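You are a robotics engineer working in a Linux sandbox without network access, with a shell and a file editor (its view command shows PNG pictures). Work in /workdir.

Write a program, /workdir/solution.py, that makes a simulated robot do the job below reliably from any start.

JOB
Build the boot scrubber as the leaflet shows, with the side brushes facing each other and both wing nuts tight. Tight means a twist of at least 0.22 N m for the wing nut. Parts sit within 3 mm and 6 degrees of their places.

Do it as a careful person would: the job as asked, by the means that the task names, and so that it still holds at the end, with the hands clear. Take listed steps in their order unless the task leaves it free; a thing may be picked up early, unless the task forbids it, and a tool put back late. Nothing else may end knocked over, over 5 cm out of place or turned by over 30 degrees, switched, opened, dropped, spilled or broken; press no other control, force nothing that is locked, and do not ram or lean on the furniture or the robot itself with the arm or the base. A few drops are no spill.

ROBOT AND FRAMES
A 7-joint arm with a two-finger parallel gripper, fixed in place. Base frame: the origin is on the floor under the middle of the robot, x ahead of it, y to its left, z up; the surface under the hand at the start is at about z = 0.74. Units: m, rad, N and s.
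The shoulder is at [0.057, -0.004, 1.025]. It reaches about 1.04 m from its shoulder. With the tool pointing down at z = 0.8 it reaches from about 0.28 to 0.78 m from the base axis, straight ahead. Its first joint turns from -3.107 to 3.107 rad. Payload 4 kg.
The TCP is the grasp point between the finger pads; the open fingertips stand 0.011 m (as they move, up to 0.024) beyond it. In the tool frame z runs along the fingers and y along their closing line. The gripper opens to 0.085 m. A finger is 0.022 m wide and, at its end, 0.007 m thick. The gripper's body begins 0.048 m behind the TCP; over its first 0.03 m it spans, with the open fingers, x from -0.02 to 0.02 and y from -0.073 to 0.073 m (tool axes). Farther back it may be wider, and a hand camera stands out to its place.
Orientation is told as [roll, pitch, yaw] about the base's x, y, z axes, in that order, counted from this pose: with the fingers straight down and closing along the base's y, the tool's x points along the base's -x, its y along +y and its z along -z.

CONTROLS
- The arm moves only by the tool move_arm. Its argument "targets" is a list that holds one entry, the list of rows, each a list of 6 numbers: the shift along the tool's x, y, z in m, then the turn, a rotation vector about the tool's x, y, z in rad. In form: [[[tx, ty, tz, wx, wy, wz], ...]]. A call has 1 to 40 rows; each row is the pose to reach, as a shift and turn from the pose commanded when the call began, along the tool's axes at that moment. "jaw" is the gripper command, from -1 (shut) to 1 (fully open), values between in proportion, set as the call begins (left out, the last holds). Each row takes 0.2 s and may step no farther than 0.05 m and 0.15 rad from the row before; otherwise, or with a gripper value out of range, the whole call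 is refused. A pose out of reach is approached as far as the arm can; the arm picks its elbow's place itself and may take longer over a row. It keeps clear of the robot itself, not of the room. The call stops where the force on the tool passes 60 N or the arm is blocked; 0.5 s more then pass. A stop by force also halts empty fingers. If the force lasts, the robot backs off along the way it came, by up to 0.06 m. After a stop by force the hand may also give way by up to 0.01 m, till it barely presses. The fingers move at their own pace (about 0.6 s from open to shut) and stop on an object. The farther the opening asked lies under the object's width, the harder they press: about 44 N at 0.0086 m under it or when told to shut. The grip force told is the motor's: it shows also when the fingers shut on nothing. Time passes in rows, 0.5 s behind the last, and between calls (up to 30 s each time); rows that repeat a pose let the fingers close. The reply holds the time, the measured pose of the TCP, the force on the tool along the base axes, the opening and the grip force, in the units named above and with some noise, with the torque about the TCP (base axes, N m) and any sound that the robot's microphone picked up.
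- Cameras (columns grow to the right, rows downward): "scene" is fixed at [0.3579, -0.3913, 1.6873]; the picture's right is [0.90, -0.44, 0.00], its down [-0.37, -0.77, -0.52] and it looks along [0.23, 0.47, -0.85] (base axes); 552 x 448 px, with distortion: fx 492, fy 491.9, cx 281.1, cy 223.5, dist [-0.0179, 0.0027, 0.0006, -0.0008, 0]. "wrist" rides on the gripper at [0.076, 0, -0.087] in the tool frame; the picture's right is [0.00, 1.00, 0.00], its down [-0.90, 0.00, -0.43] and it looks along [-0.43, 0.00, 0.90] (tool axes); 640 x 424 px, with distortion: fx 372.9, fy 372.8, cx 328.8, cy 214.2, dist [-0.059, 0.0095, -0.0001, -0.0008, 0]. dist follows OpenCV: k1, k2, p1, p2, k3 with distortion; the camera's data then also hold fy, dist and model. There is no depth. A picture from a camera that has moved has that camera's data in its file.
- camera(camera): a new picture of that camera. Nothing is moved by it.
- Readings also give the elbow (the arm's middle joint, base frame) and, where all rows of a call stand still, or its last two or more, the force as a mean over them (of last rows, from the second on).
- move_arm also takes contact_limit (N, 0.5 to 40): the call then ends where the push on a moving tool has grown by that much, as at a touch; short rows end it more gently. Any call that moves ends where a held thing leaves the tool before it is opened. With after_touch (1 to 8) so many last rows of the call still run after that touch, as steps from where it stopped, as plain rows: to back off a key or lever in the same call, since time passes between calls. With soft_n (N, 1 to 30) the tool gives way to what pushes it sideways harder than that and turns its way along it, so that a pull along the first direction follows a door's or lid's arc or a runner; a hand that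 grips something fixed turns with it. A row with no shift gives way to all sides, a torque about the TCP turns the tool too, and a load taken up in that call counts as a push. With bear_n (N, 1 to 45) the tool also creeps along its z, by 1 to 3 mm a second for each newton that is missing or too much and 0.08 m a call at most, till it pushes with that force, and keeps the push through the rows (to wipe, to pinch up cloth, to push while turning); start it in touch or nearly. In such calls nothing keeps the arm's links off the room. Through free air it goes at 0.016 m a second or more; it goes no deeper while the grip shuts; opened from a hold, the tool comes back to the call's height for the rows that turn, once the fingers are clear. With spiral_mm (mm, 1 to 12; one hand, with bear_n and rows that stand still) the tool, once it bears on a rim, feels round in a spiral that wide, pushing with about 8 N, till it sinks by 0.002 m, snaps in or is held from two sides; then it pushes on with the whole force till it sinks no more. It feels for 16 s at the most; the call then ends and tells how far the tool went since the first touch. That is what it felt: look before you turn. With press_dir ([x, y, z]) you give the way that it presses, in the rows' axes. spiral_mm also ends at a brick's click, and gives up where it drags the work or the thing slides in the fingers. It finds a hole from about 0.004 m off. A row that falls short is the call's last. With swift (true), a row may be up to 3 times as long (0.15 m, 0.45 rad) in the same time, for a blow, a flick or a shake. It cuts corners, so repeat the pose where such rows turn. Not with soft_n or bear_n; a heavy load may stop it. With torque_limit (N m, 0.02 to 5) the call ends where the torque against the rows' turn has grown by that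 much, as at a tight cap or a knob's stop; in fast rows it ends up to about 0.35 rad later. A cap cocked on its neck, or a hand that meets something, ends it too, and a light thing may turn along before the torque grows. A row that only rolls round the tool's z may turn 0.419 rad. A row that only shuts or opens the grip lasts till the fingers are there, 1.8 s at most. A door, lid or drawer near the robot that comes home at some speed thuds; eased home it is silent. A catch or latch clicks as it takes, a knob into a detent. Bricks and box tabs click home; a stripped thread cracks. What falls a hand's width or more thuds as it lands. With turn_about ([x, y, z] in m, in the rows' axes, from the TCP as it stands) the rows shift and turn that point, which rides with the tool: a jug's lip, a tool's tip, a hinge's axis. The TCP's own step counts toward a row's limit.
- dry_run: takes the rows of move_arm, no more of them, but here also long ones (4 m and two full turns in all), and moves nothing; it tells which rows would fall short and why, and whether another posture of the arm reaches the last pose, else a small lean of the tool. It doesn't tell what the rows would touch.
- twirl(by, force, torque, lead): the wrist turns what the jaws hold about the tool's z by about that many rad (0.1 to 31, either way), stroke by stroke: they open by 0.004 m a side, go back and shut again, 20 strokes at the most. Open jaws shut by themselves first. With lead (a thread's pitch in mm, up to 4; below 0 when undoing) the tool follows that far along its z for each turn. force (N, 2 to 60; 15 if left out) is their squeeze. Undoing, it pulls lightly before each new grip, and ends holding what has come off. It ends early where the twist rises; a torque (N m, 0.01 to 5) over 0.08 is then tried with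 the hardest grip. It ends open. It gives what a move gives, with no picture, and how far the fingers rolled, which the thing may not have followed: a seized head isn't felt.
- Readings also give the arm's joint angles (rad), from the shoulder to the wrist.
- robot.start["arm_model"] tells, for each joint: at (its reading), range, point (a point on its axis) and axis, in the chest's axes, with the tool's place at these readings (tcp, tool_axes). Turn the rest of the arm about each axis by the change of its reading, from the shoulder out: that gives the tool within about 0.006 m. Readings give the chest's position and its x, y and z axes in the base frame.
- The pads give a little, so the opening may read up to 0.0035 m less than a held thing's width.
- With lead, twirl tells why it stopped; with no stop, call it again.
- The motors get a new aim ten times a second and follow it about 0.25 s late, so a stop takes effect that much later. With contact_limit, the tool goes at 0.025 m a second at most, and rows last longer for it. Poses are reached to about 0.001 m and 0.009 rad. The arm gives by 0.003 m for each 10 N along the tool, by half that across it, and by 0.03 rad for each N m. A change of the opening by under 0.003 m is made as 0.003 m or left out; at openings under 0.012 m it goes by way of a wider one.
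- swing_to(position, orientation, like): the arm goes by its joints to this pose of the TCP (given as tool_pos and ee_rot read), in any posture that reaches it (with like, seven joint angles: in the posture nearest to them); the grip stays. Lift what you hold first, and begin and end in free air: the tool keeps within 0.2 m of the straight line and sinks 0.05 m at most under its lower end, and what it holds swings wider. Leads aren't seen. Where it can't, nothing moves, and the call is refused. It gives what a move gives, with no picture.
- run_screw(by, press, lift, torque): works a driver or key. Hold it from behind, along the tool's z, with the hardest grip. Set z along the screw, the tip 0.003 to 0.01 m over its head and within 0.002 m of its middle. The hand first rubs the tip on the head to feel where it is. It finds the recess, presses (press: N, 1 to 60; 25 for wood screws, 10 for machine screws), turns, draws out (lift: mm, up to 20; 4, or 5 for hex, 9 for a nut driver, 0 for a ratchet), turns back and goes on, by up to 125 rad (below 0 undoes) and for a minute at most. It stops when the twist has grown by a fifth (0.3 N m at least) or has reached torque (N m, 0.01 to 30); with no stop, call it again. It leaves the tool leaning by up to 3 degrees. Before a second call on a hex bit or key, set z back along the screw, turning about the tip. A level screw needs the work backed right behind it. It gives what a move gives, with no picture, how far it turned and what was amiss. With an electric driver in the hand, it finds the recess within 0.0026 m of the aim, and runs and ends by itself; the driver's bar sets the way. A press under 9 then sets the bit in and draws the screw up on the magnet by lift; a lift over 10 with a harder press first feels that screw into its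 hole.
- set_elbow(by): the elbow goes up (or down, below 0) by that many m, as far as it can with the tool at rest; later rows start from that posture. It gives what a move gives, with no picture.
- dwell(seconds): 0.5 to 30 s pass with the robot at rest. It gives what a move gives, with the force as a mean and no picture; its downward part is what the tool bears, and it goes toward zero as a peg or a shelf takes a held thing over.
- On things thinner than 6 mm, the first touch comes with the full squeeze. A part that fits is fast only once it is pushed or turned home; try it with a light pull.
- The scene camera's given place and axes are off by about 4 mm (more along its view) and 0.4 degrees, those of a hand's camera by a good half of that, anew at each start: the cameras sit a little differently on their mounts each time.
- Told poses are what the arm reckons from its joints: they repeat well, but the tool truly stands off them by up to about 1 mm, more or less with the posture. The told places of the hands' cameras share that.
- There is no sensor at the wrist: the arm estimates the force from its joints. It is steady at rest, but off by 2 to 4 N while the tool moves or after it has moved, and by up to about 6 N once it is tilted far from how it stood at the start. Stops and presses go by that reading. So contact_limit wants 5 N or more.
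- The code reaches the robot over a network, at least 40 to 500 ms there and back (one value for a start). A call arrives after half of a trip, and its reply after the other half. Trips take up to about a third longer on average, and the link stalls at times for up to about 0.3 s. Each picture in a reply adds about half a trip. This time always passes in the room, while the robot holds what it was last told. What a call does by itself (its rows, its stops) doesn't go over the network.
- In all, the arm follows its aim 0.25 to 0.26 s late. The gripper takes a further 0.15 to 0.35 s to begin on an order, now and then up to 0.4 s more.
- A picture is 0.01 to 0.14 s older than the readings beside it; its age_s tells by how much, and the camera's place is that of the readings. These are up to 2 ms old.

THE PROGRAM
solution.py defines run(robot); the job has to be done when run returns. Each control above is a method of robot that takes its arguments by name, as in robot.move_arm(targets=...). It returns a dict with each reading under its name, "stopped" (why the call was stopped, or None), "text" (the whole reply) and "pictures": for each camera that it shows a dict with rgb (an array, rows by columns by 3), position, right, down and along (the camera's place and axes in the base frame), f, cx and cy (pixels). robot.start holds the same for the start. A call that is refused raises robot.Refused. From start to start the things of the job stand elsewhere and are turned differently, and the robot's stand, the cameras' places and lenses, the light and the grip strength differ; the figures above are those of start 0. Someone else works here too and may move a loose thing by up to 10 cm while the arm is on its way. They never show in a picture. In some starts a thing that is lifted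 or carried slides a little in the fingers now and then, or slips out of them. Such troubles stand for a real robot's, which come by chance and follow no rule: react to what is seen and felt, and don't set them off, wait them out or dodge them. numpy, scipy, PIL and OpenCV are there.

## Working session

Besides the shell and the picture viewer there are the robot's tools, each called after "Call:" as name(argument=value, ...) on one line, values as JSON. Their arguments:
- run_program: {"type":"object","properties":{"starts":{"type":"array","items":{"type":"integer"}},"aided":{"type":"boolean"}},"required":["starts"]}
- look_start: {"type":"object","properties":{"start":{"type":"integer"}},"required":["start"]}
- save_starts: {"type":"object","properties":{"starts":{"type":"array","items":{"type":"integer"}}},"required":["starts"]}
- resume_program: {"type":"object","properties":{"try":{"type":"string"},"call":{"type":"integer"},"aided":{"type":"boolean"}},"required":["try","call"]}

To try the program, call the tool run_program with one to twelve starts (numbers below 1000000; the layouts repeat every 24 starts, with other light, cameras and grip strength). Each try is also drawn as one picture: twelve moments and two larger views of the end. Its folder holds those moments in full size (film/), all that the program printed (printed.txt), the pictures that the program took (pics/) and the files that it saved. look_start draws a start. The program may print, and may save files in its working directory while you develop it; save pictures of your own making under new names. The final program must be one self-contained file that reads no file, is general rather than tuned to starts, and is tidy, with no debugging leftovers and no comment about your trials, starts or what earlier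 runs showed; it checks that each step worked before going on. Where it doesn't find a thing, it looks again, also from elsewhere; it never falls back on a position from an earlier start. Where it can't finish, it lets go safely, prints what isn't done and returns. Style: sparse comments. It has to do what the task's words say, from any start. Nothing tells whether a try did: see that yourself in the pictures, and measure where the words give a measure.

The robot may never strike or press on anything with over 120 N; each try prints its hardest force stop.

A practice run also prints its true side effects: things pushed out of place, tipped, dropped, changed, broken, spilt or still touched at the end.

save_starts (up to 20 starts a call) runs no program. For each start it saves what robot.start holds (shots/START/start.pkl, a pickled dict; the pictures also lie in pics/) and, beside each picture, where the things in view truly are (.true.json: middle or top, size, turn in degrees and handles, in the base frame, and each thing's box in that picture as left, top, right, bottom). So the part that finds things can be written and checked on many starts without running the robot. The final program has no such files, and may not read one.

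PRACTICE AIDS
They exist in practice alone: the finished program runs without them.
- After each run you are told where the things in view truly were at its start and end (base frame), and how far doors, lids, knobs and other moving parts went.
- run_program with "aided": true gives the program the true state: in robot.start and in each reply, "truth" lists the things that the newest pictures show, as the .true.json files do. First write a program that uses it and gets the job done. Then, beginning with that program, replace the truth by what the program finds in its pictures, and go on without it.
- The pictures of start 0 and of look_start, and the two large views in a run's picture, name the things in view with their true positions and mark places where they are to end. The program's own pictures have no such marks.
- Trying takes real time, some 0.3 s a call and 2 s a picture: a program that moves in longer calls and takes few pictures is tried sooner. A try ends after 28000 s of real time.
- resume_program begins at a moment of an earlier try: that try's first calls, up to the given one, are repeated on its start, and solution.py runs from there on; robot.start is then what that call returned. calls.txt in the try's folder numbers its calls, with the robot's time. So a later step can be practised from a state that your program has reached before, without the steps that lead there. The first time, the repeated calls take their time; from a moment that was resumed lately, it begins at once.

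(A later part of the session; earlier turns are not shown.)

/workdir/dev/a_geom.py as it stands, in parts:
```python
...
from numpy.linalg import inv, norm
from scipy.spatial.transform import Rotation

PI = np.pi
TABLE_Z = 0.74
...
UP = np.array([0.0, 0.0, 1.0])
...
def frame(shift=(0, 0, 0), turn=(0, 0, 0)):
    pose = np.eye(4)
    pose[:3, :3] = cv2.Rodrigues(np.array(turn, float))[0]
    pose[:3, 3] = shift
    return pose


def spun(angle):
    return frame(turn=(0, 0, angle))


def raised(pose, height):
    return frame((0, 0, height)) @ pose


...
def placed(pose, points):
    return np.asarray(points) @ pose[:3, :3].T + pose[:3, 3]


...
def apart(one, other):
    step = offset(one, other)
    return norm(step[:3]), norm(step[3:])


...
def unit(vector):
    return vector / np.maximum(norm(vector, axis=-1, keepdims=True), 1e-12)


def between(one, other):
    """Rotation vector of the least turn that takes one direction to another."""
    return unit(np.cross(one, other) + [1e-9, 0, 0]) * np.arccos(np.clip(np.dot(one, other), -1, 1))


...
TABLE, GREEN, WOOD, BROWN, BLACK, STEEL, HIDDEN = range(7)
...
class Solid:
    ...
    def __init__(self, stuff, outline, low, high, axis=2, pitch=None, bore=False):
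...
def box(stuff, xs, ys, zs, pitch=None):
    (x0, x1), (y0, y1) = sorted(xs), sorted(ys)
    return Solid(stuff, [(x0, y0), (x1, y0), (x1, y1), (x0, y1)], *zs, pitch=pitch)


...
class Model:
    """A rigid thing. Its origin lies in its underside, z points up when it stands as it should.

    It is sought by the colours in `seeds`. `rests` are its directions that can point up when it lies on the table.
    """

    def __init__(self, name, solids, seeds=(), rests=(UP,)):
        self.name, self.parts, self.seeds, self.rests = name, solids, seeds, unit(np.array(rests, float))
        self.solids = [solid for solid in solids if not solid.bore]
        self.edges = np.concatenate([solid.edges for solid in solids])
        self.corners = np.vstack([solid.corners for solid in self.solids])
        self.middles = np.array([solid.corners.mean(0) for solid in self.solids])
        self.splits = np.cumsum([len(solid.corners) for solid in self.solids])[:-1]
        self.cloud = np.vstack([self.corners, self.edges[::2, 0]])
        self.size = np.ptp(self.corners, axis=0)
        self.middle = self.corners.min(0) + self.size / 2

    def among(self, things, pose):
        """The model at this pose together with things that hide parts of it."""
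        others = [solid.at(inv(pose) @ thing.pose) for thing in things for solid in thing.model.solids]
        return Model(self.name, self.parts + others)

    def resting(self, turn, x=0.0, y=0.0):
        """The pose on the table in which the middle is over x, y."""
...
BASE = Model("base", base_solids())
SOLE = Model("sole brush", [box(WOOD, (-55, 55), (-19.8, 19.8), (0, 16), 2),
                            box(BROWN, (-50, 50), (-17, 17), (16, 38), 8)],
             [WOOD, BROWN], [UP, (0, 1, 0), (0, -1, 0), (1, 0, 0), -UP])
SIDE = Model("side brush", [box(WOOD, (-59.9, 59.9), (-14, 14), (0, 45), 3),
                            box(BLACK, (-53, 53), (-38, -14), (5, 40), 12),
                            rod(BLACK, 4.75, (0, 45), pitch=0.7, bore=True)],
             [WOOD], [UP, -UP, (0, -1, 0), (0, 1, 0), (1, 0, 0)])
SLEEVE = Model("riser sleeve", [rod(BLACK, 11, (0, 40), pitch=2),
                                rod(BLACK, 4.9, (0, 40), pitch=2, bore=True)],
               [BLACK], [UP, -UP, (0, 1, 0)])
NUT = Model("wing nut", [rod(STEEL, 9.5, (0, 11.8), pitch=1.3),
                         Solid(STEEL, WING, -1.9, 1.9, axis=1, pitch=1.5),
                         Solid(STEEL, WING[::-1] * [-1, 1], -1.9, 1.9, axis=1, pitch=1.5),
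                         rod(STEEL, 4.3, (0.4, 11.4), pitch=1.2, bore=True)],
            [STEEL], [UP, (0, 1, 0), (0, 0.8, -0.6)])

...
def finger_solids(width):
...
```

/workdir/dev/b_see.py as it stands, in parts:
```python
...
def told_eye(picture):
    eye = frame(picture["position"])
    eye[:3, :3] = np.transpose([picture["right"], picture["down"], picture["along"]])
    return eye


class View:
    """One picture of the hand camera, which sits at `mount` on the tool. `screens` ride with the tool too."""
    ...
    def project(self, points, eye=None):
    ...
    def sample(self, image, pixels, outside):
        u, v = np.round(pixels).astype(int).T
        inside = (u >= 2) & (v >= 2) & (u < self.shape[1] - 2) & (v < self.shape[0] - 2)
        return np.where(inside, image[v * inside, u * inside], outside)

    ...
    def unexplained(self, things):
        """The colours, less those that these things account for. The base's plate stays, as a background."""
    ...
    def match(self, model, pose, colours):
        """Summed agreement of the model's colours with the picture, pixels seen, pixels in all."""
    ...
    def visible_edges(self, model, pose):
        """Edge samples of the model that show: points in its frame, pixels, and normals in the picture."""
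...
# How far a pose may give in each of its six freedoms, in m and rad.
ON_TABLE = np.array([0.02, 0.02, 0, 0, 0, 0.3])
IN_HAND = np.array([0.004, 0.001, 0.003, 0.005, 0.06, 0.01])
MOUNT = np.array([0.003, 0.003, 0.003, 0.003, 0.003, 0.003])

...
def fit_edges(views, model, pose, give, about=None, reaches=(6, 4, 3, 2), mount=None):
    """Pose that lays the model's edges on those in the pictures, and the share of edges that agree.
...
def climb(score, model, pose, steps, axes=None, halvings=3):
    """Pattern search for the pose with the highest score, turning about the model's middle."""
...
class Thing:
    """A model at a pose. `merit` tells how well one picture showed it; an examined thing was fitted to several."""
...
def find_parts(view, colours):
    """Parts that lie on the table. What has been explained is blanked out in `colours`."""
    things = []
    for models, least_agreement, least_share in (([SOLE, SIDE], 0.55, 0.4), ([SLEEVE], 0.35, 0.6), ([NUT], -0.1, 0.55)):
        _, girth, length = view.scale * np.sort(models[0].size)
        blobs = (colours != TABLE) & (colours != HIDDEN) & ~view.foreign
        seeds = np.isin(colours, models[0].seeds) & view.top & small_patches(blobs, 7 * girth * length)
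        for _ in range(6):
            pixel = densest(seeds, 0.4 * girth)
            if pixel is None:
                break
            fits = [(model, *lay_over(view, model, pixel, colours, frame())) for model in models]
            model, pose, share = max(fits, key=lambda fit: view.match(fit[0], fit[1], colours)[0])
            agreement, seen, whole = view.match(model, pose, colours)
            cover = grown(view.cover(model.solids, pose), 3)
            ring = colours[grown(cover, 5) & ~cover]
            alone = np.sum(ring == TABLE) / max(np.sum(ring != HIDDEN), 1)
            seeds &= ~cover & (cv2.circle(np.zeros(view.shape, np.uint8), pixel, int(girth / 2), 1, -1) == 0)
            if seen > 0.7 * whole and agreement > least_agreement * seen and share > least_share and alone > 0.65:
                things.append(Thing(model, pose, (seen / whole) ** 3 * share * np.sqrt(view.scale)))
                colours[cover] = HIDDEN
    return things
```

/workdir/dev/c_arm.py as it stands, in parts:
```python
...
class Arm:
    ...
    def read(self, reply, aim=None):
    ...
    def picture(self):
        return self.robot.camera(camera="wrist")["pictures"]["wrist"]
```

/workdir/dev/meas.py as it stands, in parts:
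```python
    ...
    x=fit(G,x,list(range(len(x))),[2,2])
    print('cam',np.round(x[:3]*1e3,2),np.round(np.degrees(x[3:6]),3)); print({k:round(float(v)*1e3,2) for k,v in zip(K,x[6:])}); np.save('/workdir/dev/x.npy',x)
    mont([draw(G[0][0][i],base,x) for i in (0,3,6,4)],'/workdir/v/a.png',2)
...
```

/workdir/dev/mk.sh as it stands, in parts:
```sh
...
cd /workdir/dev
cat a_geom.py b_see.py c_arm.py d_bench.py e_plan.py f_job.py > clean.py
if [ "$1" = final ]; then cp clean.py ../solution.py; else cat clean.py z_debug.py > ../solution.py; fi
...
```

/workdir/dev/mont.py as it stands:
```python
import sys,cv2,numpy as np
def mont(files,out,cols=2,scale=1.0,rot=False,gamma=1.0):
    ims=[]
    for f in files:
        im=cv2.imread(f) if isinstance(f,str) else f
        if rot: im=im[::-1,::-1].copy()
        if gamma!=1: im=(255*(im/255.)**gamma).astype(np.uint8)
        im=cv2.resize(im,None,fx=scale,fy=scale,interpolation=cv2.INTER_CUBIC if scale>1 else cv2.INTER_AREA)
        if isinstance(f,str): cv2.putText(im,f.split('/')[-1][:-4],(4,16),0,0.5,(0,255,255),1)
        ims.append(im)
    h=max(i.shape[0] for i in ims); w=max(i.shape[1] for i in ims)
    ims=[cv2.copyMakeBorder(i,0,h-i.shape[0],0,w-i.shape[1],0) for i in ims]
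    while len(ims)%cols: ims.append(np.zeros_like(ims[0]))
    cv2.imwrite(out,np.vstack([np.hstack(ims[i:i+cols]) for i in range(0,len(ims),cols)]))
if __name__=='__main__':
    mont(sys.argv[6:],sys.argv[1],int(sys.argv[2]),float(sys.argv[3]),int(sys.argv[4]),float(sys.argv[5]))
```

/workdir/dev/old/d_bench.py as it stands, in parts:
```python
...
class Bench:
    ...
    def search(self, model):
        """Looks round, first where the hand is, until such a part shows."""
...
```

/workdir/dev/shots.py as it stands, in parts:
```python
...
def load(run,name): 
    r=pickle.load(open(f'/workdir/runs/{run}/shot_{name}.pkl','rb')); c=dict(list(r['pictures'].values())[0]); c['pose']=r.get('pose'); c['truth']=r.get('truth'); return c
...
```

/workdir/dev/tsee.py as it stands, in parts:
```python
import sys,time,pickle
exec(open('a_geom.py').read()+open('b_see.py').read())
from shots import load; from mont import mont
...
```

```bash
cd /workdir/runs; grep -h "CAL\|CASE\|LOST" 015_*/log.txt | cut -c1-150; for s in 7 11; do grep -B3 "arm was stopped" 015_start$s/log.txt | cut -c1-250; done; grep -h -B2 "slipped" 015_*/log.txt | grep move | cut -c1-170
```

```text
[18] CAL [-3.2, 2.2, -0.6] [648.6, 28.8, 740.0] yaw -51.1 tilt 0.0 err [-0.4, -0.2, 0.5] tyaw -51.0 ttilt 0
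[36] CASE 11 14 wing_nut [0.6077, -0.092, 0.76] [0.602, -0.103, 0.751] 144.0 0
[52] CASE 16 19 riser_sleeve [0.6613, -0.0266, 0.76] [0.649, -0.022, 0.767] 96.0 77
[68] CASE 21 24 sole_brush [0.5123, 0.4064, 0.76] [0.505, 0.409, 0.759] -28.0 0
[19] CAL [1.4, 1.8, -0.3] [557.2, 89.5, 740.0] yaw 18.5 tilt 0.0 err [0.2, -0.5, 0.5] tyaw 19.0 ttilt 0
[35] CASE 11 14 wing_nut [0.543, 0.0882, 0.76] [0.548, 0.089, 0.761] 76.0 90
[51] CASE 16 19 riser_sleeve [0.5076, 0.1127, 0.76] [0.507, 0.107, 0.767] -173.0 102
[67] CASE 21 24 side_brush [0.4178, 0.3174, 0.76] [0.414, 0.323, 0.762] 103.0 0
[84] CASE 26 29 riser_sleeve [0.5622, 0.2265, 0.76] [0.576, 0.224, 0.75] -168.0 90
[101] CASE 31 34 side_brush [0.643, -0.0301, 0.76] [0.647, -0.028, 0.766] -143.0 90
[18] CAL [0.5, -1.7, -5.6] [536.2, 45.8, 740.0] yaw -167.6 tilt 0.0 err [0.2, -0.2, 0.5] tyaw -168.0 ttilt 0
[34] CASE 11 14 riser_sleeve [0.5836, -0.2116, 0.76] [0.586, -0.215, 0.75] 54.0 90
[51] CASE 16 19 sole_brush [0.4035, 0.3998, 0.76] [0.405, 0.397, 0.76] 160.0 95
[67] CASE 21 24 side_brush [0.5737, 0.3377, 0.76] [0.587, 0.339, 0.762] -173.0 0
[85] CASE 26 29 riser_sleeve [0.5363, 0.0455, 0.76] [0.54, 0.042, 0.767] 17.0 104
[101] CASE 31 34 side_brush [0.4255, 0.2255, 0.76] [0.424, 0.222, 0.762] 147.0 0
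[19] CAL [-0.0, -0.7, -3.5] [436.1, 128.8, 740.0] yaw 77.1 tilt 0.0 err [0.1, 0.8, 0.5] tyaw -103.0 ttilt 0
[35] CASE 11 14 wing_nut [0.46, 0.189, 0.76] [0.46, 0.192, 0.763] 32.0 0
[51] CASE 16 19 riser_sleeve [0.6098, 0.4908, 0.76] [0.596, 0.493, 0.76] 176.0 0
[68] CASE 21 24 sole_brush [0.4318, 0.4175, 0.76] [0.44, 0.42, 0.759] -179.0 180
[85] CASE 26 29 side_brush [0.5705, -0.2021, 0.76] [0.569, -0.205, 0.762] 40.0 0
[101] CASE 31 34 wing_nut [0.7256, 0.2752, 0.76] [0.729, 0.278, 0.751] 57.0 180
[117] CASE 36 39 riser_sleeve [0.5615, 0.1173, 0.76] [0.568, 0.119, 0.75] 75.0 90
[19] CAL [-0.7, -0.5, 4.5] [644.4, 143.5, 740.0] yaw -113.9 tilt 0.0 err [-0.6, 0.5, 0.5] tyaw -114.0 ttilt 0
[35] CASE 11 14 wing_nut [0.5447, 0.0193, 0.76] [0.54, 0.024, 0.749] 134.0 90
[51] CASE 16 19 riser_sleeve [0.4709, 0.1492, 0.76] [0.47, 0.145, 0.75] 133.0 90
[67] CASE 21 24 sole_brush [0.768, 0.0089, 0.76] [0.766, 0.012, 0.759] 89.0 0
[83] CASE 26 29 side_brush [0.6725, 0.1093, 0.76] [0.674, 0.115, 0.781] 164.0 0
[100] CASE 31 34 side_brush [0.7679, 0.1417, 0.76] [0.773, 0.144, 0.772] 145.0 96
[18] CAL [0.2, 0.3, -2.7] [620.1, 189.0, 740.0] yaw -84.0 tilt 0.0 err [0.1, -0.0, 0.5] tyaw -84.0 ttilt 0
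[34] CASE 11 14 wing_nut [0.4853, 0.3232, 0.76] [0.485, 0.339, 0.751] 4.0 0
[50] CASE 16 19 riser_sleeve [0.7086, 0.2421, 0.76] [0.712, 0.248, 0.75] 139.0 90
[67] CASE 21 24 sole_brush [0.696, -0.0805, 0.76] [0.693, -0.081, 0.759] 94.0 0
[83] CASE 26 29 side_brush [0.4779, -0.1747, 0.76] [0.483, -0.165, 0.762] -91.0 0
[99] CASE 31 34 wing_nut [0.6203, 0.1772, 0.76] [0.615, 0.178, 0.761] -126.0 90
[115] CASE 36 39 riser_sleeve [0.5862, 0.1919, 0.76] [0.594, 0.194, 0.768] 116.0 75
[131] CASE 41 44 side_brush [0.6293, 0.1205, 0.76] [0.626, 0.124, 0.785] 96.0 97
[74]    . move 1 {'jaw': -1.0} p [483.4, -147.9, 772.5] r [-0.001, -0.002, 1.698] F [0.0, -0.4, 0.2] Mz 0.18 w 0.052 32.6 q -1.843 -0.082
[75]    . move 13  p [561.3, -209.7, 834.2] r [-0.377, 0.077, 2.291] F [0.9, 0.8, -1.1] Mz 0.24 w 0.052 32.3 q -1.468 0.714 out of reach, approached as far as the arm can: row 9 (row 9: joint 1 at its end (1 is at the shoulder); short
[75] EXTRA out of reach, approached as far as the arm can: row 9 (row 9: joint 1 at its end (1 is at the shoulder); short
[75] SETBACK the arm was stopped on its way
[83]   look 28
[84]    . move 21 {'jaw': 1.0} p [518.7, -97.0, 949.8] r [0.002, 0.0, -2.374] F [0.9, -0.2, 1.4] Mz -0.07 w 0.0848 0.1 q 1.077 3.058 out of reach, approached as far as the arm can: row 11 (row 11: joint 6, 7 at its end (1 is at the shoulder); 
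[84] EXTRA out of reach, approached as far as the arm can: row 11 (row 11: joint 6, 7 at its end (1 is at the shoulder); 
[84] SETBACK the arm was stopped on its way
--
[86]    . move 1  p [518.7, -96.8, 949.9] r [0.002, -0.002, -2.375] F [0.9, -0.2, 1.4] Mz -0.07 w 0.0848 0.0 q 1.079 3.056
[87]    . move 14 {'jaw': 1.0} p [602.6, 245.3, 950.1] r [-0.002, 0.0, -2.491] F [-0.6, 1.1, 0.2] Mz -0.05 w 0.0848 0.1 q 1.649 2.789 out of reach, approached as far as the arm can: row 11 (row 11: joint 1 at its end (1 is at the shoulder); sho
[87] EXTRA out of reach, approached as far as the arm can: row 11 (row 11: joint 1 at its end (1 is at the shoulder); sho
[87] SETBACK the arm was stopped on its way
--
[89]    . move 1  p [602.5, 245.0, 950.0] r [-0.002, 0.0, -2.489] F [-0.5, 1.0, 0.3] Mz -0.04 w 0.0848 0.1 q 1.649 2.789
[90]    . move 5 {'jaw': 1.0} p [602.0, 246.2, 950.0] r [-0.002, 0.0, -2.489] F [-0.1, 0.7, 0.5] Mz -0.05 w 0.0848 0.1 q 1.649 2.787 out of reach, approached as far as the arm can: row 2 (row 2: joint 1 at its end (1 is at the shoulder); short
[90] EXTRA out of reach, approached as far as the arm can: row 2 (row 2: joint 1 at its end (1 is at the shoulder); short
[90] SETBACK the arm was stopped on its way
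[24]    . move 1 {'jaw': -1.0} p [588.5, -158.8, 768.0] r [-0.002, -0.002, 2.311] F [-0.1, 0.5, 1.3] Mz 0.11 w 0.0 21.9 q -0.396 -0.845
[25]    . move 39  p [448.3, 442.6, 877.5] r [-0.665, -0.168, -3.081] F [-0.1, 0.0, 0.7] Mz 0.08 w 0.0 20.9 q -0.967 -0.716
[58]    . move 16  p [464.4, 363.9, 840.9] r [-0.141, -0.084, 2.842] F [0.6, 0.4, 0.9] Mz -0.03 w 0.0036 2.8 q -0.693 -1.337 stopped in row 12: the held thing left the to
[40]    . move 1 {'jaw': -1.0} p [589.9, 438.3, 776.3] r [-0.002, 0.0, -2.37] F [-0.5, -0.7, 0.1] Mz 0.08 w 0.0 26.7 q -0.021 0.075
[41]    . move 18  p [432.3, 191.8, 909.8] r [-0.084, 0.672, -2.424] F [1.1, 1.5, 1.9] Mz 0.1 w 0.0 26.7 q -1.018 0.712
[23]    . move 1 {'jaw': -1.0} p [544.5, 409.7, 768.0] r [0.004, -0.002, -2.892] F [0.1, 0.0, 0.0] Mz -0.06 w 0.0 24.3 q -0.527 -0.742
[24]    . move 14  p [570.8, 227.5, 910.7] r [0.216, 0.237, -1.827] F [-0.4, 1.9, 0.3] Mz -0.12 w 0.0 23.9 q -0.885 0.283
```

```bash
cd /workdir/runs; for r in 015_start7 015_start11 015_start14 013_start1 013_start2; do echo $r; grep " q " $r/log.txt | sed 's/.* q \([-0-9.]*\) \([-0-9.]*\).*/\1 \2/' | awk 'NR<90{printf "%.1f/%.1f ", $1,$2}'; echo; done; grep -n "set_elbow" -r 0*/calls.txt | head -5; grep -B8 "out of reach" 015_start11/log.txt | head -9 | cut -c1-140
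```

```text
015_start7
0.3/-0.4 0.3/-0.0 0.4/0.2 0.2/0.1 0.0/0.0 0.1/-0.0 0.4/-1.9 0.2/-0.7 -0.1/0.7 -0.4/2.1 0.2/0.8 0.2/0.8 0.2/0.9 0.2/0.9 0.3/1.1 0.3/1.1 0.3/1.1 0.3/-0.1 0.5/-1.7 0.0/0.0 -0.4/1.7 0.0/-0.1 -0.0/0.1 -0.0/0.1 -0.0/0.1 -1.0/0.7 -1.0/0.7 -1.2/0.7 -2.4/-0.1 -2.3/-1.6 -2.6/0.3 -2.6/2.2 -2.1/0.3 -2.0/-0.1 -2.0/-0.1 -2.1/-0.0 -2.1/-0.0 -2.3/0.0 -2.3/0.0 -2.2/-0.2 -2.0/0.5 -1.9/-1.3 -2.2/0.5 -2.6/2.3 -2.0/0.8 -1.7/-0.2 -1.7/-0.2 -1.8/-0.1 -1.8/-0.1 -1.5/0.7 -1.5/0.7 -1.6/0.6 -1.2/0.9 -1.5/-1.1 -1.8/0.6 -2.1/2.5 -1.8/-0.4 -1.8/-0.4 -1.8/-0.4 -1.8/-0.4 -1.9/2.3 -1.9/2.3 -1.8/2.1 -1.3/0.9 -1.5/-1.4 -1.8/0.3 -2.0/2.4 -1.8/0.4 -1.8/0.2 -1.8/0.2 -1.8/0.2 -2.0/2.5 -2.0/2.5 -1.9/2.4 -1.0/0.9 -1.4/-1.0 -1.8/0.7 -2.1/2.6 
015_start11
-0.7/0.0 -0.7/-0.3 -0.6/-0.2 -0.4/-0.2 -0.5/0.0 -0.2/-2.2 -0.5/-0.9 -0.8/0.4 -1.1/1.8 -0.6/-0.3 -0.5/-0.8 -0.4/-0.8 -0.4/-0.8 -0.4/-0.8 -1.0/-0.7 -1.0/-0.7 -1.0/-0.8 -1.1/-0.4 -0.3/-1.8 -0.2/-2.0 -0.6/-0.3 -1.1/1.3 -0.6/-0.3 -0.7/-0.3 -0.6/-0.4 -0.6/-0.4 -1.2/0.7 -1.2/0.7 -1.3/0.7 -0.9/-0.4 -0.3/-2.1 -0.7/-0.3 -1.1/1.4 -0.7/-0.4 -0.7/-0.4 -0.7/-0.5 -0.7/-0.5 -0.7/-1.3 -0.7/-1.3 -0.8/-1.3 -1.1/-0.4 -0.4/-2.2 -0.8/-0.3 -1.1/1.4 -1.0/0.5 -1.0/0.5 -0.9/0.4 -0.9/0.4 1.0/-2.0 -0.3/-0.8 -0.3/-0.8 -0.3/-0.2 0.6/2.8 2.4/0.8 1.9/2.4 1.1/3.1 1.1/3.1 1.1/3.1 1.6/2.8 1.6/2.8 1.6/2.8 1.6/2.8 1.6/2.8 1.6/2.8 
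015_start14
-0.1/-0.4 -0.1/0.0 -0.1/-0.0 -0.2/-0.1 -0.4/-0.2 -0.4/0.0 0.1/-2.0 -0.2/-0.8 -0.5/0.5 -0.9/1.8 -0.6/1.2 -0.6/1.2 -0.5/1.2 -0.5/1.2 -0.2/-0.4 -0.2/-0.4 -0.2/-0.4 -0.2/-0.0 0.2/-1.9 -0.3/-0.2 -0.8/1.5 -0.2/0.1 -0.2/-0.1 -0.2/-0.1 -0.2/-0.1 -0.3/-0.6 -0.3/-0.6 -0.3/-0.6 -0.4/0.1 -0.1/-2.0 -0.6/-0.3 -1.1/1.3 -0.7/0.1 -0.7/0.1 -0.7/0.0 -0.7/0.0 -0.0/-1.2 -0.0/-1.2 -0.1/-1.0 -0.2/0.0 0.1/-1.9 -0.3/-0.2 -0.8/1.5 -0.2/0.0 -0.1/-0.2 -0.2/0.2 -0.2/0.2 -0.2/0.2 -0.7/1.1 -0.7/1.1 -0.7/1.1 -0.5/-0.0 -0.1/-2.0 -0.6/-0.3 -1.0/1.4 -0.5/-0.2 -0.2/-0.9 -0.2/-0.9 -0.2/-1.0 -0.2/-1.0 -0.2/-1.5 -0.2/-1.5 -0.2/-1.4 -0.6/-0.2 -0.0/-2.0 -0.5/-0.2 -0.9/1.5 
013_start1
0.1/0.0 0.0/0.0 0.2/0.1 0.4/0.2 0.3/-0.0 0.5/-1.9 0.1/-0.6 -0.2/0.7 -0.5/2.0 0.1/-0.3 0.2/-0.9 0.2/-0.9 0.1/-0.8 0.1/-0.8 -0.0/-0.2 -0.0/-0.2 0.0/-0.2 0.0/-0.2 0.0/-0.2 -0.2/-0.0 -0.2/-0.1 -0.2/-0.1 -0.2/-0.1 0.0/-0.4 0.0/-0.4 0.0/-0.4 0.0/-0.4 0.0/-0.4 -0.1/-0.0 -0.1/-0.0 -0.1/-0.0 -0.1/-0.0 -0.1/-0.1 -0.1/-0.1 -0.1/-0.1 -0.1/-0.1 -0.1/-0.1 -0.1/-0.0 -0.1/-0.0 -0.1/-0.1 -0.1/-0.1 0.0/-0.2 0.0/-0.2 0.0/-0.2 0.0/-0.2 0.0/-0.2 -0.0/0.0 -0.0/-0.0 0.0/0.0 0.0/-0.0 0.0/0.0 0.0/0.0 0.0/0.0 0.0/0.0 0.0/0.0 0.0/0.0 0.0/0.0 0.0/0.0 0.0/0.0 -0.0/-0.4 -0.0/-0.4 -0.0/-0.4 -0.0/-0.4 -0.0/-0.4 0.0/-1.2 0.0/-1.2 0.0/-1.2 0.0/-1.2 -0.3/1.2 -0.3/1.2 -0.3/1.2 -0.3/1.2 -0.3/1.2 -0.3/1.2 -0.3/1.2 -0.3/1.2 -0.3/1.2 -0.3/1.2 -0.3/1.2 -0.3/1.2 -0.3/1.2 -0.2/1.2 -0.2/1.2 -0.2/1.1 -0.2/1.1 0.3/-1.8 0.3/-1.7 0.3/-1.7 0.3/-1.7 
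013_start2
0.0/0.0 -0.0/-0.0 0.1/0.1 0.3/0.1 0.3/-0.0 0.3/-2.0 0.0/-0.7 -0.3/0.7 -0.7/1.9 0.0/-0.1 0.0/-0.1 0.0/-0.1 0.0/-0.1 0.0/-0.1 -0.1/-0.0 -0.1/-0.0 -0.0/-0.0 -0.0/-0.0 -0.1/-0.0 -0.2/0.1 -0.2/0.1 -0.2/0.1 -0.2/0.1 -0.1/-0.1 -0.1/-0.1 -0.1/-0.1 -0.1/-0.2 -0.1/-0.1 -0.1/-0.1 -0.1/-0.1 -0.1/-0.1 -0.1/-0.1 -0.1/-0.2 -0.1/-0.2 -0.1/-0.2 -0.1/-0.2 -0.1/-0.2 -0.1/-0.0 -0.1/-0.0 -0.1/-0.0 -0.1/-0.0 -0.1/-0.1 -0.1/-0.1 -0.0/-0.1 -0.0/-0.1 -0.1/-0.1 -0.1/0.4 -0.1/0.4 -0.1/0.4 -0.1/0.4 -0.1/-0.1 -0.1/-0.1 -0.1/-0.1 -0.0/-0.1 -0.1/-0.1 0.4/-1.2 0.4/-1.2 0.3/-1.1 0.3/-1.1 -0.2/0.6 -0.4/1.3 -0.4/1.3 -0.3/1.2 -0.3/1.2 -0.4/1.3 -0.1/-0.1 -0.1/-0.1 -0.1/-0.1 -0.1/-0.1 -0.4/1.3 -0.4/1.3 -0.3/1.3 -0.3/1.3 -0.4/1.3 -0.3/1.2 -0.3/1.2 -0.3/1.1 -0.3/1.1 -0.3/1.2 -0.3/1.2 -0.3/1.2 0.4/-1.1 0.5/-1.5 0.5/-1.5 -1.4/0.3 -1.5/0.6 -1.5/0.6 -0.9/-1.9 -0.8/-2.2 
011_start0/calls.txt:17:17 33.6 s set_elbow
011_start0/calls.txt:20:20 38.7 s set_elbow
[76]    . move 1 {'jaw': 1.0} p [444.9, -97.1, 847.2] r [-0.705, 0.438, 1.236] F [0.6, -0.3, -0.4] Mz 0.04 w 0.0848 0.1 q -0.326 -0.829
[77]    . move 6  p [445.0, -96.8, 950.2] r [-0.705, 0.438, 1.236] F [0.6, -0.2, -0.7] Mz -0.25 w 0.0848 0.0 q -0.304 -0.208
[78]    . move 14 {'jaw': 1.0} p [413.9, -89.4, 1109.2] r [-0.002, 0.444, 2.894] F [-0.4, -0.4, -0.6] Mz -0.14 w 0.0848 0.1 q 0.621 2.84
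[79]   look 26
[80]    . move 19 {'jaw': 1.0} p [485.4, -140.6, 897.9] r [-0.002, 0.0, 0.896] F [-0.4, 0.1, 0.4] Mz -0.07 w 0.0848 0.0 q 2.354 0.803
[81]   look 27
[82]    . move 21 {'jaw': 1.0} p [540.2, -119.4, 898.1] r [0.002, -0.002, 2.894] F [0.6, 0.0, 0.9] Mz -0.13 w 0.0848 0.0 q 1.902 2.443
[83]   look 28
[84]    . move 21 {'jaw': 1.0} p [518.7, -97.0, 949.8] r [0.002, 0.0, -2.374] F [0.9, -0.2, 1.4] Mz -0.07 w 0.0848 0.1 q 1.077 3.058 out of 
```

```bash
cd /workdir/runs; sed -n 14,21p 011_start0/calls.txt; grep -B1 -A1 " set_" 011_start0/log.txt | cut -c1-220 | head -12; cd ../dev; cat > tv.py <<'E'
import sys,pickle,os,time
exec(''.join(open('/workdir/dev/'+f).read() for f in ('a_geom.py','b_see.py','c_arm.py','d_bench.py','e_plan.py')))
from mont import mont
MODELS={m.name:m for m in (BASE,SOLE,SIDE,SLEEVE,NUT)}
PAL=np.array([[200,220,220],[0,160,0],[0,170,255],[20,40,140],[0,0,0],[255,160,120],[128,128,128]],np.uint8)
def ld(run,n,screen=False):
    d=pickle.load(open(f'/workdir/runs/{run}/v{n}.pkl','rb'))
    held=d['held'] and Thing(MODELS[d['held'][0]],d['held'][1])
    d['heldthing']=held; d['fittedthings']=[Thing(MODELS[a],b) for a,b in d['fitted']]
    d['loosethings']=[Thing(MODELS[a],b,m,m<0) for a,b,m in d['loose']]
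    m=d['mount']
    if norm(m[:3,3])<0.02: m=inv(d['tool'])@told_eye(d['picture'])@m
    v=View(d['picture'],d['tool'],finger_solids(d['width'])+(held.solids if held and screen else []),d['tint'],m)
    return v,d
def overlay(v,things,cls=False,k=1,box=None,gamma=0.7,colours=None):
    im=PAL[v.colours if colours is None else colours] if cls else (255*(v.picture['rgb'][:,:,::-1]/255.)**gamma).astype(np.uint8)
    im=cv2.resize(im,None,fx=k,fy=k,interpolation=cv2.INTER_CUBIC)
    for t,c in zip(things,[(255,0,255),(0,255,255),(255,255,0)]*9):
        for u,w in v.visible_edges(t.model,t.pose)[1]: cv2.circle(im,(int(round((u+.5)*k-.5)),int(round((w+.5)*k-.5))),0 if k<3 else 1,c,-1)
    return im if box is None else im[box[1]*k:box[3]*k,box[0]*k:box[2]*k]
def around(v,p,r):
    u,w=v.project(np.array([p]))[0].astype(int); u=np.clip(u,r,640-r); w=np.clip(w,r,424-r); return (u-r,w-r,u+r,w+r)
def cases(pat='015_*'):
    import glob,re
    out=[]
    for f in sorted(glob.glob(f'/workdir/runs/{pat}/log.txt')):
        for l in open(f):
            m=re.search(r'CASE (\d+) (\d+) (\S+) (\[.*?\]) (\[.*?\]) (\S+) (\S+)',l)
            if m: out.append(dict(run=f.split('/')[-2],first=int(m[1]),last=int(m[2]),model=MODELS[m[3].replace('_',' ')],at=np.array(eval(m[4])),centre=np.array(eval(m[5])),yaw=float(m[6]),tilt=float(m[7])))
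    return out
E
cat > t4.py <<'E'
from tv import *
ims=[]
for c in cases():
    if c['model'] is NUT:
        for cls in (0,1):
            for n in range(c['first']+1,c['last']+1):
                v,d=ld(c['run'],n); ims.append(overlay(v,[],cls,2,around(v,c['centre'],48)))
mont(ims,'../v/a.png',6,1)
E
python3 t4.py
```

```text
14 28.4 s move_arm
15 28.5 s camera
16 32.2 s move_arm
17 33.6 s set_elbow
18 33.7 s camera
19 37.2 s move_arm
20 38.7 s set_elbow
21 38.8 s camera
[16]    . move 15 {'jaw': 1.0} p [567.6, 193.9, 919.7] r [0.001, -0.002, -1.979] F [0.7, 0.3, 1.2] Mz 0.2 w 0.0852 0.1 q -0.658 0.461
[17]    . set_  {'by': 0.2} p [566.9, 194.1, 919.6] r [0.002, -0.002, -1.978] F [0.9, 0.7, -1.3] Mz -0.01 w 0.0852 0.1 q -0.372 0.609 out of reach, approached as far as the arm can: row 1
[17] EXTRA out of reach, approached as far as the arm can: row 1
--
[19]    . move 14 {'jaw': 1.0} p [568.5, 193.0, 969.6] r [-0.003, -0.002, -0.578] F [0.7, 1.8, -1.2] Mz -0.01 w 0.0852 0.1 q -0.71 1.878
[20]    . set_  {'by': 0.2} p [568.1, 193.4, 970.5] r [-0.003, -0.002, -0.58] F [1.4, 2.4, -1.7] Mz 0.19 w 0.0852 0.1 q -0.387 2.026 out of reach, approached as far as the arm can: row 1
[20] EXTRA out of reach, approached as far as the arm can: row 1
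```

View /workdir/v/a.png

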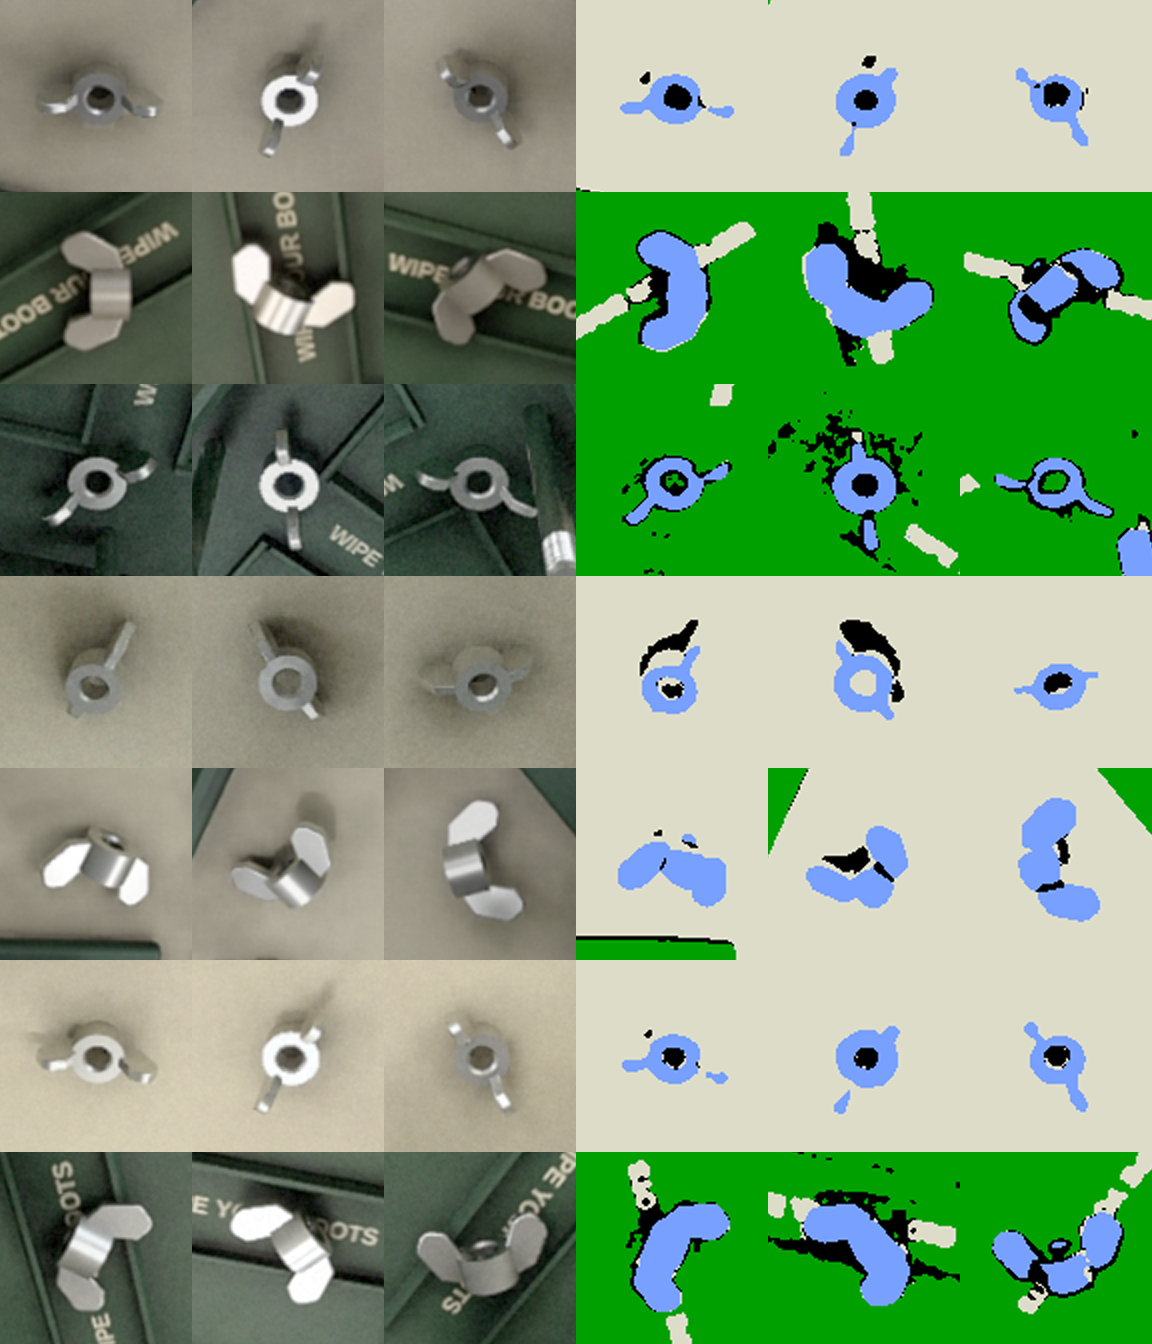

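```bash
cd /workdir/dev; cat > t4.py <<'E'
from tv import *
ims=[]
for c in cases():
    if c['model'] is not NUT and (c['tilt']>3 or c['centre'][2]>0.765) and (c['model'] is not SLEEVE or c['centre'][2]>0.755):
        r=48 if c['model'] is SLEEVE else 112
        for cls in (0,1):
            for n in range(c['first']+1,c['last']+1):
                v,d=ld(c['run'],n); ims.append(cv2.resize(overlay(v,[],cls,1,around(v,c['centre'],r),gamma=0.6),(150,150)))
mont(ims,'../v/a.png',6,1)
E
python3 t4.py
```

```text
(no output)
```

View /workdir/v/a.png

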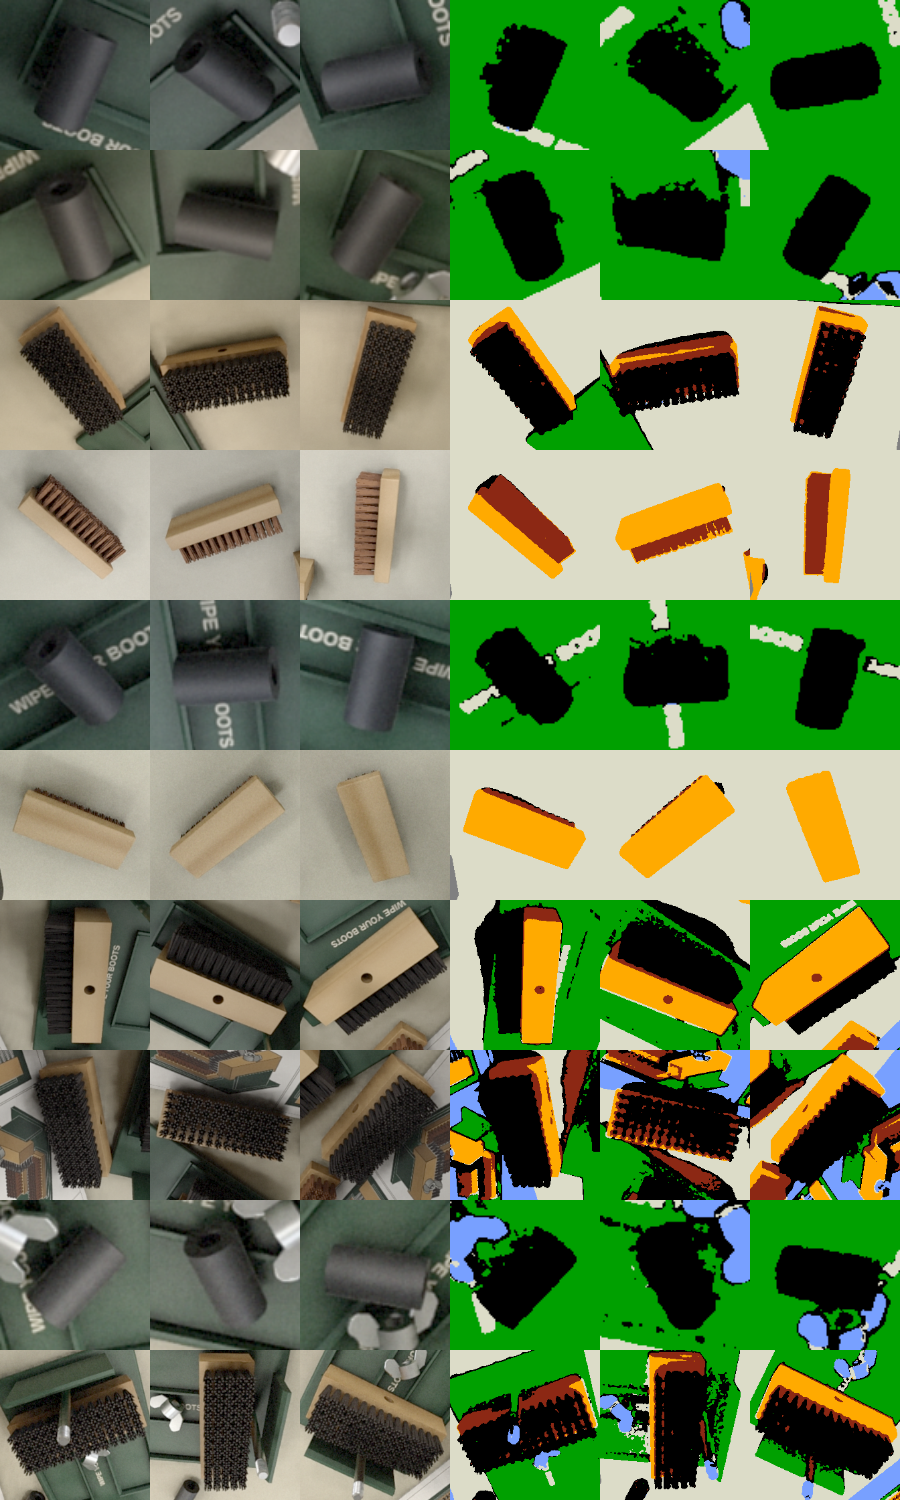

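```bash
cd /workdir/dev; python3 - <<'E'
s=open('a_geom.py').read()
s=s.replace("from scipy.spatial","from scipy.ndimage import gaussian_filter\nfrom scipy.spatial")
s=s.replace('''    It is sought by the colours in `seeds`. `rests` are its directions that can point up when it lies on the table.
''','''    `rests` are those of its directions that can point up when it lies on the table.
''')
s=s.replace('''    def __init__(self, name, solids, seeds=(), rests=(UP,)):
        self.name, self.parts, self.seeds, self.rests = name, solids, seeds, unit(np.array(rests, float))
        self.solids = [solid for solid in solids if not solid.bore]
''','''    def __init__(self, name, solids, rests=(UP,)):
        self.name, self.parts, self.rests = name, solids, unit(np.array(rests, float))
        self.solids = [solid for solid in solids if not solid.bore]
        self.stuffs = [solid.stuff for solid in self.solids]
''')
s=s.replace("[WOOD, BROWN], [UP","[UP").replace("[WOOD], [UP","[UP").replace("[BLACK], [UP","[UP").replace("[STEEL], [UP, (0, 1, 0), (0, 0.8, -0.6)]","[UP, (0, 1, 0), (0, 0.8, -0.6), -UP]")
open('a_geom.py','w').write(s)
s=open('b_see.py').read()
s=s.replace("np.isin(colours, models[0].seeds)","np.isin(colours, models[0].stuffs)")
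s=s.replace('''ON_TABLE = np.array([0.02, 0.02, 0, 0, 0, 0.3])
''','''ON_TABLE = np.array([0.02, 0.02, 0, 0, 0, 0.3])
ANYHOW = np.array([0.003, 0.003, 0.003, 0.1, 0.1, 0.1])
''')
s=s.rstrip('\n')+'''


def middle_of_colours(views, colours, model, point):
    """The middle of the space near the point that shows the model's colours in all the pictures."""
    pitch, span = model.size.min() / 6, 0.05 + model.size.max() / 2
    grid = np.moveaxis(np.mgrid[-span:span:pitch, -span:span:pitch, 0.004:0.14:pitch], 0, -1)
    points, votes = grid.reshape(-1, 3) + [*point[:2], TABLE_Z], 1
    for view, seen in zip(views, colours):
        seen = view.sample(seen, view.project(points), HIDDEN)
        votes = votes * (np.isin(seen, model.stuffs) + 0.2 * (seen == HIDDEN) + 0.01)
    dense = gaussian_filter(votes.reshape(grid.shape[:3]), 2) * np.exp(-(norm(grid[..., :2], axis=-1) / span) ** 2)
    middle = points[dense.argmax()]
    for _ in range(6):
        middle = np.average(points, 0, votes * np.exp(-(norm(points - middle, axis=1) / model.size.max() * 1.7) ** 4))
    return middle


def fit_anyhow(views, model, point, known):
    """The pose near the point, however tumbled, that agrees best with the pictures, and how well it does."""
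    colours = [view.unexplained(known) for view in views]

    def score(pose):
        return sum(view.match(model, pose, seen)[0] for view, seen in zip(views, colours))

    middle, step, fits = middle_of_colours(views, colours, model, point), model.size.min() / 5, []
    for up in model.rests:
        poses = [model.resting(spun(yaw) @ frame(turn=between(up, UP)), *middle[:2]) for yaw in np.arange(24) * PI / 12]
        poses += [raised(pose, max(middle[2] - placed(pose, model.middle)[2], 0)) for pose in poses]
        starts = []
        for pose in sorted(poses, key=score, reverse=True):
            if len(starts) < 3 and all(apart(pose, start)[1] > 0.7 for start in starts):
                starts.append(pose)
        for pose in starts:
            rough = climb(score, model, pose, (step, step, step, 0.15, 0.15, 0.15), halvings=2)[1]
            for start in (pose, rough) if model is NUT else (rough,):
                pose, share = fit_edges(views, model.among(known, start), start, ANYHOW, frame(placed(start, model.middle)), reaches=(7, 5, 3, 2))
                agreement, seen, _ = np.sum([view.match(model, pose, seen) for view, seen in zip(views, colours)], 0)
                fits.append((pose, share, agreement / max(seen, 1), score(pose)))
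    return fits


'''
open('b_see.py','w').write(s)
E
cat > t5.py <<'E'
from tv import *
def job(c):
    vs=[ld(c['run'],n) for n in range(c['first']+1,c['last']+1)]; d=vs[0][1]; vs=[v for v,_ in vs]
    known=[Thing(BASE,d['base'])]+[t for t in d['loosethings'] if not t.examined]
    t=time.time(); f=fit_anyhow(vs,c['model'],c['at'],known); return f,time.time()-t
if __name__=='__main__':
    from multiprocessing import Pool
    C=cases(); R=Pool(2).map(job,C); pickle.dump(R,open('/tmp/fits.pkl','wb'))
    for i,(c,(f,t)) in enumerate(zip(C,R)):
        top=max(x[3] for x in f); m=c['model']
        f=sorted(f,key=lambda x:-(x[1]+x[3]/max(top,1)))
        def tilt(p): return np.degrees(np.arccos(np.clip(p[2,2],-1,1)))
        o=[x for x in f if norm(placed(x[0],m.middle)-placed(f[0][0],m.middle))>0.003 or abs(abs(tilt(x[0])-90)-abs(tilt(f[0][0])-90))>10 or (m in (NUT,SOLE) and abs(tilt(x[0])-tilt(f[0][0]))>10)][:1]
        print(i,m.name[:4],int(c['tilt']),'%.0fs'%t,*[f"| {np.round((placed(x[0],m.middle)-c['centre'])*1e3).astype(int)} {tilt(x[0]):.0f} sh {x[1]:.2f} ag {x[2]:.2f} {x[3]/top:.2f}" for x in f[:1]+o])
E
time python3 t5.py
```

```text
0 wing 0 1s | [-1  0  0] 2 sh 0.78 ag 0.41 0.99 | [-1  0  0] 161 sh 0.50 ag 0.39 0.93
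1 rise 77 1s | [0 0 0] 77 sh 0.50 ag 0.87 1.00
2 sole 0 2s | [0 0 0] 0 sh 0.65 ag 0.82 1.00 | [1 0 1] 16 sh 0.43 ag 0.75 0.91
3 wing 90 1s | [0 0 1] 92 sh 0.74 ag 0.79 1.00 | [-2  2  4] 12 sh 0.36 ag 0.62 0.66
4 rise 102 1s | [0 0 0] 101 sh 0.54 ag 0.93 1.00
5 side 0 2s | [-1  0  0] 0 sh 0.86 ag 0.91 1.00 | [-1  5 -7] 69 sh 0.22 ag 0.46 0.46
6 rise 90 1s | [0 0 1] 91 sh 0.85 ag 0.87 1.00
7 side 90 2s | [ 0 -1  1] 90 sh 0.72 ag 0.82 1.00 | [5 0 3] 108 sh 0.38 ag 0.63 0.78
8 rise 90 1s | [ 0 -1  1] 90 sh 0.91 ag 0.89 1.00
9 sole 95 2s | [0 0 0] 95 sh 0.79 ag 0.88 1.00 | [-2  1 -5] 175 sh 0.39 ag 0.56 0.63
10 side 0 2s | [0 0 1] 180 sh 0.86 ag 0.93 1.00 | [ -6  -2 -10] 63 sh 0.46 ag 0.48 0.47
11 rise 104 1s | [1 0 0] 104 sh 0.56 ag 0.89 1.00
12 side 0 2s | [0 0 1] 0 sh 0.86 ag 0.92 1.00 | [-10   5  -9] 77 sh 0.25 ag 0.43 0.40
13 wing 0 1s | [0 0 1] 1 sh 0.68 ag 0.42 1.00 | [-1  0  1] 158 sh 0.48 ag 0.43 0.97
14 rise 0 1s | [-1  0 -1] 180 sh 0.90 ag 0.84 1.00 | [ 3 -1 -2] 51 sh 0.26 ag 0.32 0.47
15 sole 180 2s | [0 1 0] 179 sh 0.79 ag 0.93 1.00 | [ 0 -4  0] 159 sh 0.46 ag 0.85 0.91
16 side 0 2s | [0 1 0] 0 sh 0.79 ag 0.89 1.00 | [  6   5 -11] 115 sh 0.35 ag 0.49 0.49
17 wing 180 1s | [-1  0  0] 180 sh 0.68 ag 0.36 0.94 | [ 0  0 10] 13 sh 0.42 ag 0.34 0.91
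18 rise 90 1s | [-1  0  0] 91 sh 0.79 ag 0.88 1.00
19 wing 90 1s | [-1  1  1] 95 sh 0.79 ag 0.76 0.99 | [-2  0 -1] 168 sh 0.37 ag 0.59 0.65
20 rise 90 1s | [-1  1  1] 89 sh 0.88 ag 0.88 1.00 | [4 1 2] 168 sh 0.22 ag 0.66 0.58
21 sole 0 2s | [ 1  0 -1] 8 sh 0.62 ag 0.87 1.00 | [ 1 -1 -6] 73 sh 0.49 ag 0.70 0.78
22 side 0 2s | [0 1 1] 0 sh 0.89 ag 0.92 1.00
23 side 96 2s | [0 1 0] 96 sh 0.70 ag 0.83 0.98 | [-2 -1  4] 50 sh 0.27 ag 0.56 0.77
24 wing 0 1s | [0 0 1] 5 sh 0.65 ag 0.45 0.99 | [0 0 2] 174 sh 0.48 ag 0.42 0.95
25 rise 90 1s | [0 0 0] 89 sh 0.82 ag 0.90 1.00
26 sole 0 2s | [1 1 1] 2 sh 0.63 ag 0.78 0.97 | [ 2 -2 -4] 63 sh 0.57 ag 0.71 0.90
27 side 0 2s | [0 0 0] 0 sh 0.88 ag 0.88 1.00 | [-1 -9  0] 29 sh 0.29 ag 0.61 0.69
28 wing 90 1s | [1 0 0] 92 sh 0.74 ag 0.79 1.00 | [2 1 1] 170 sh 0.39 ag 0.67 0.69
29 rise 75 1s | [0 0 0] 76 sh 0.64 ag 0.94 1.00 | [5 2 7] 35 sh 0.29 ag 0.74 0.73
30 side 97 2s | [0 1 0] 83 sh 0.76 ag 0.80 1.00 | [ 23  -7 -41] 107 sh 0.34 ag 0.36 0.27
real	0m21.246s
user	0m41.061s
sys	0m0.435s
```

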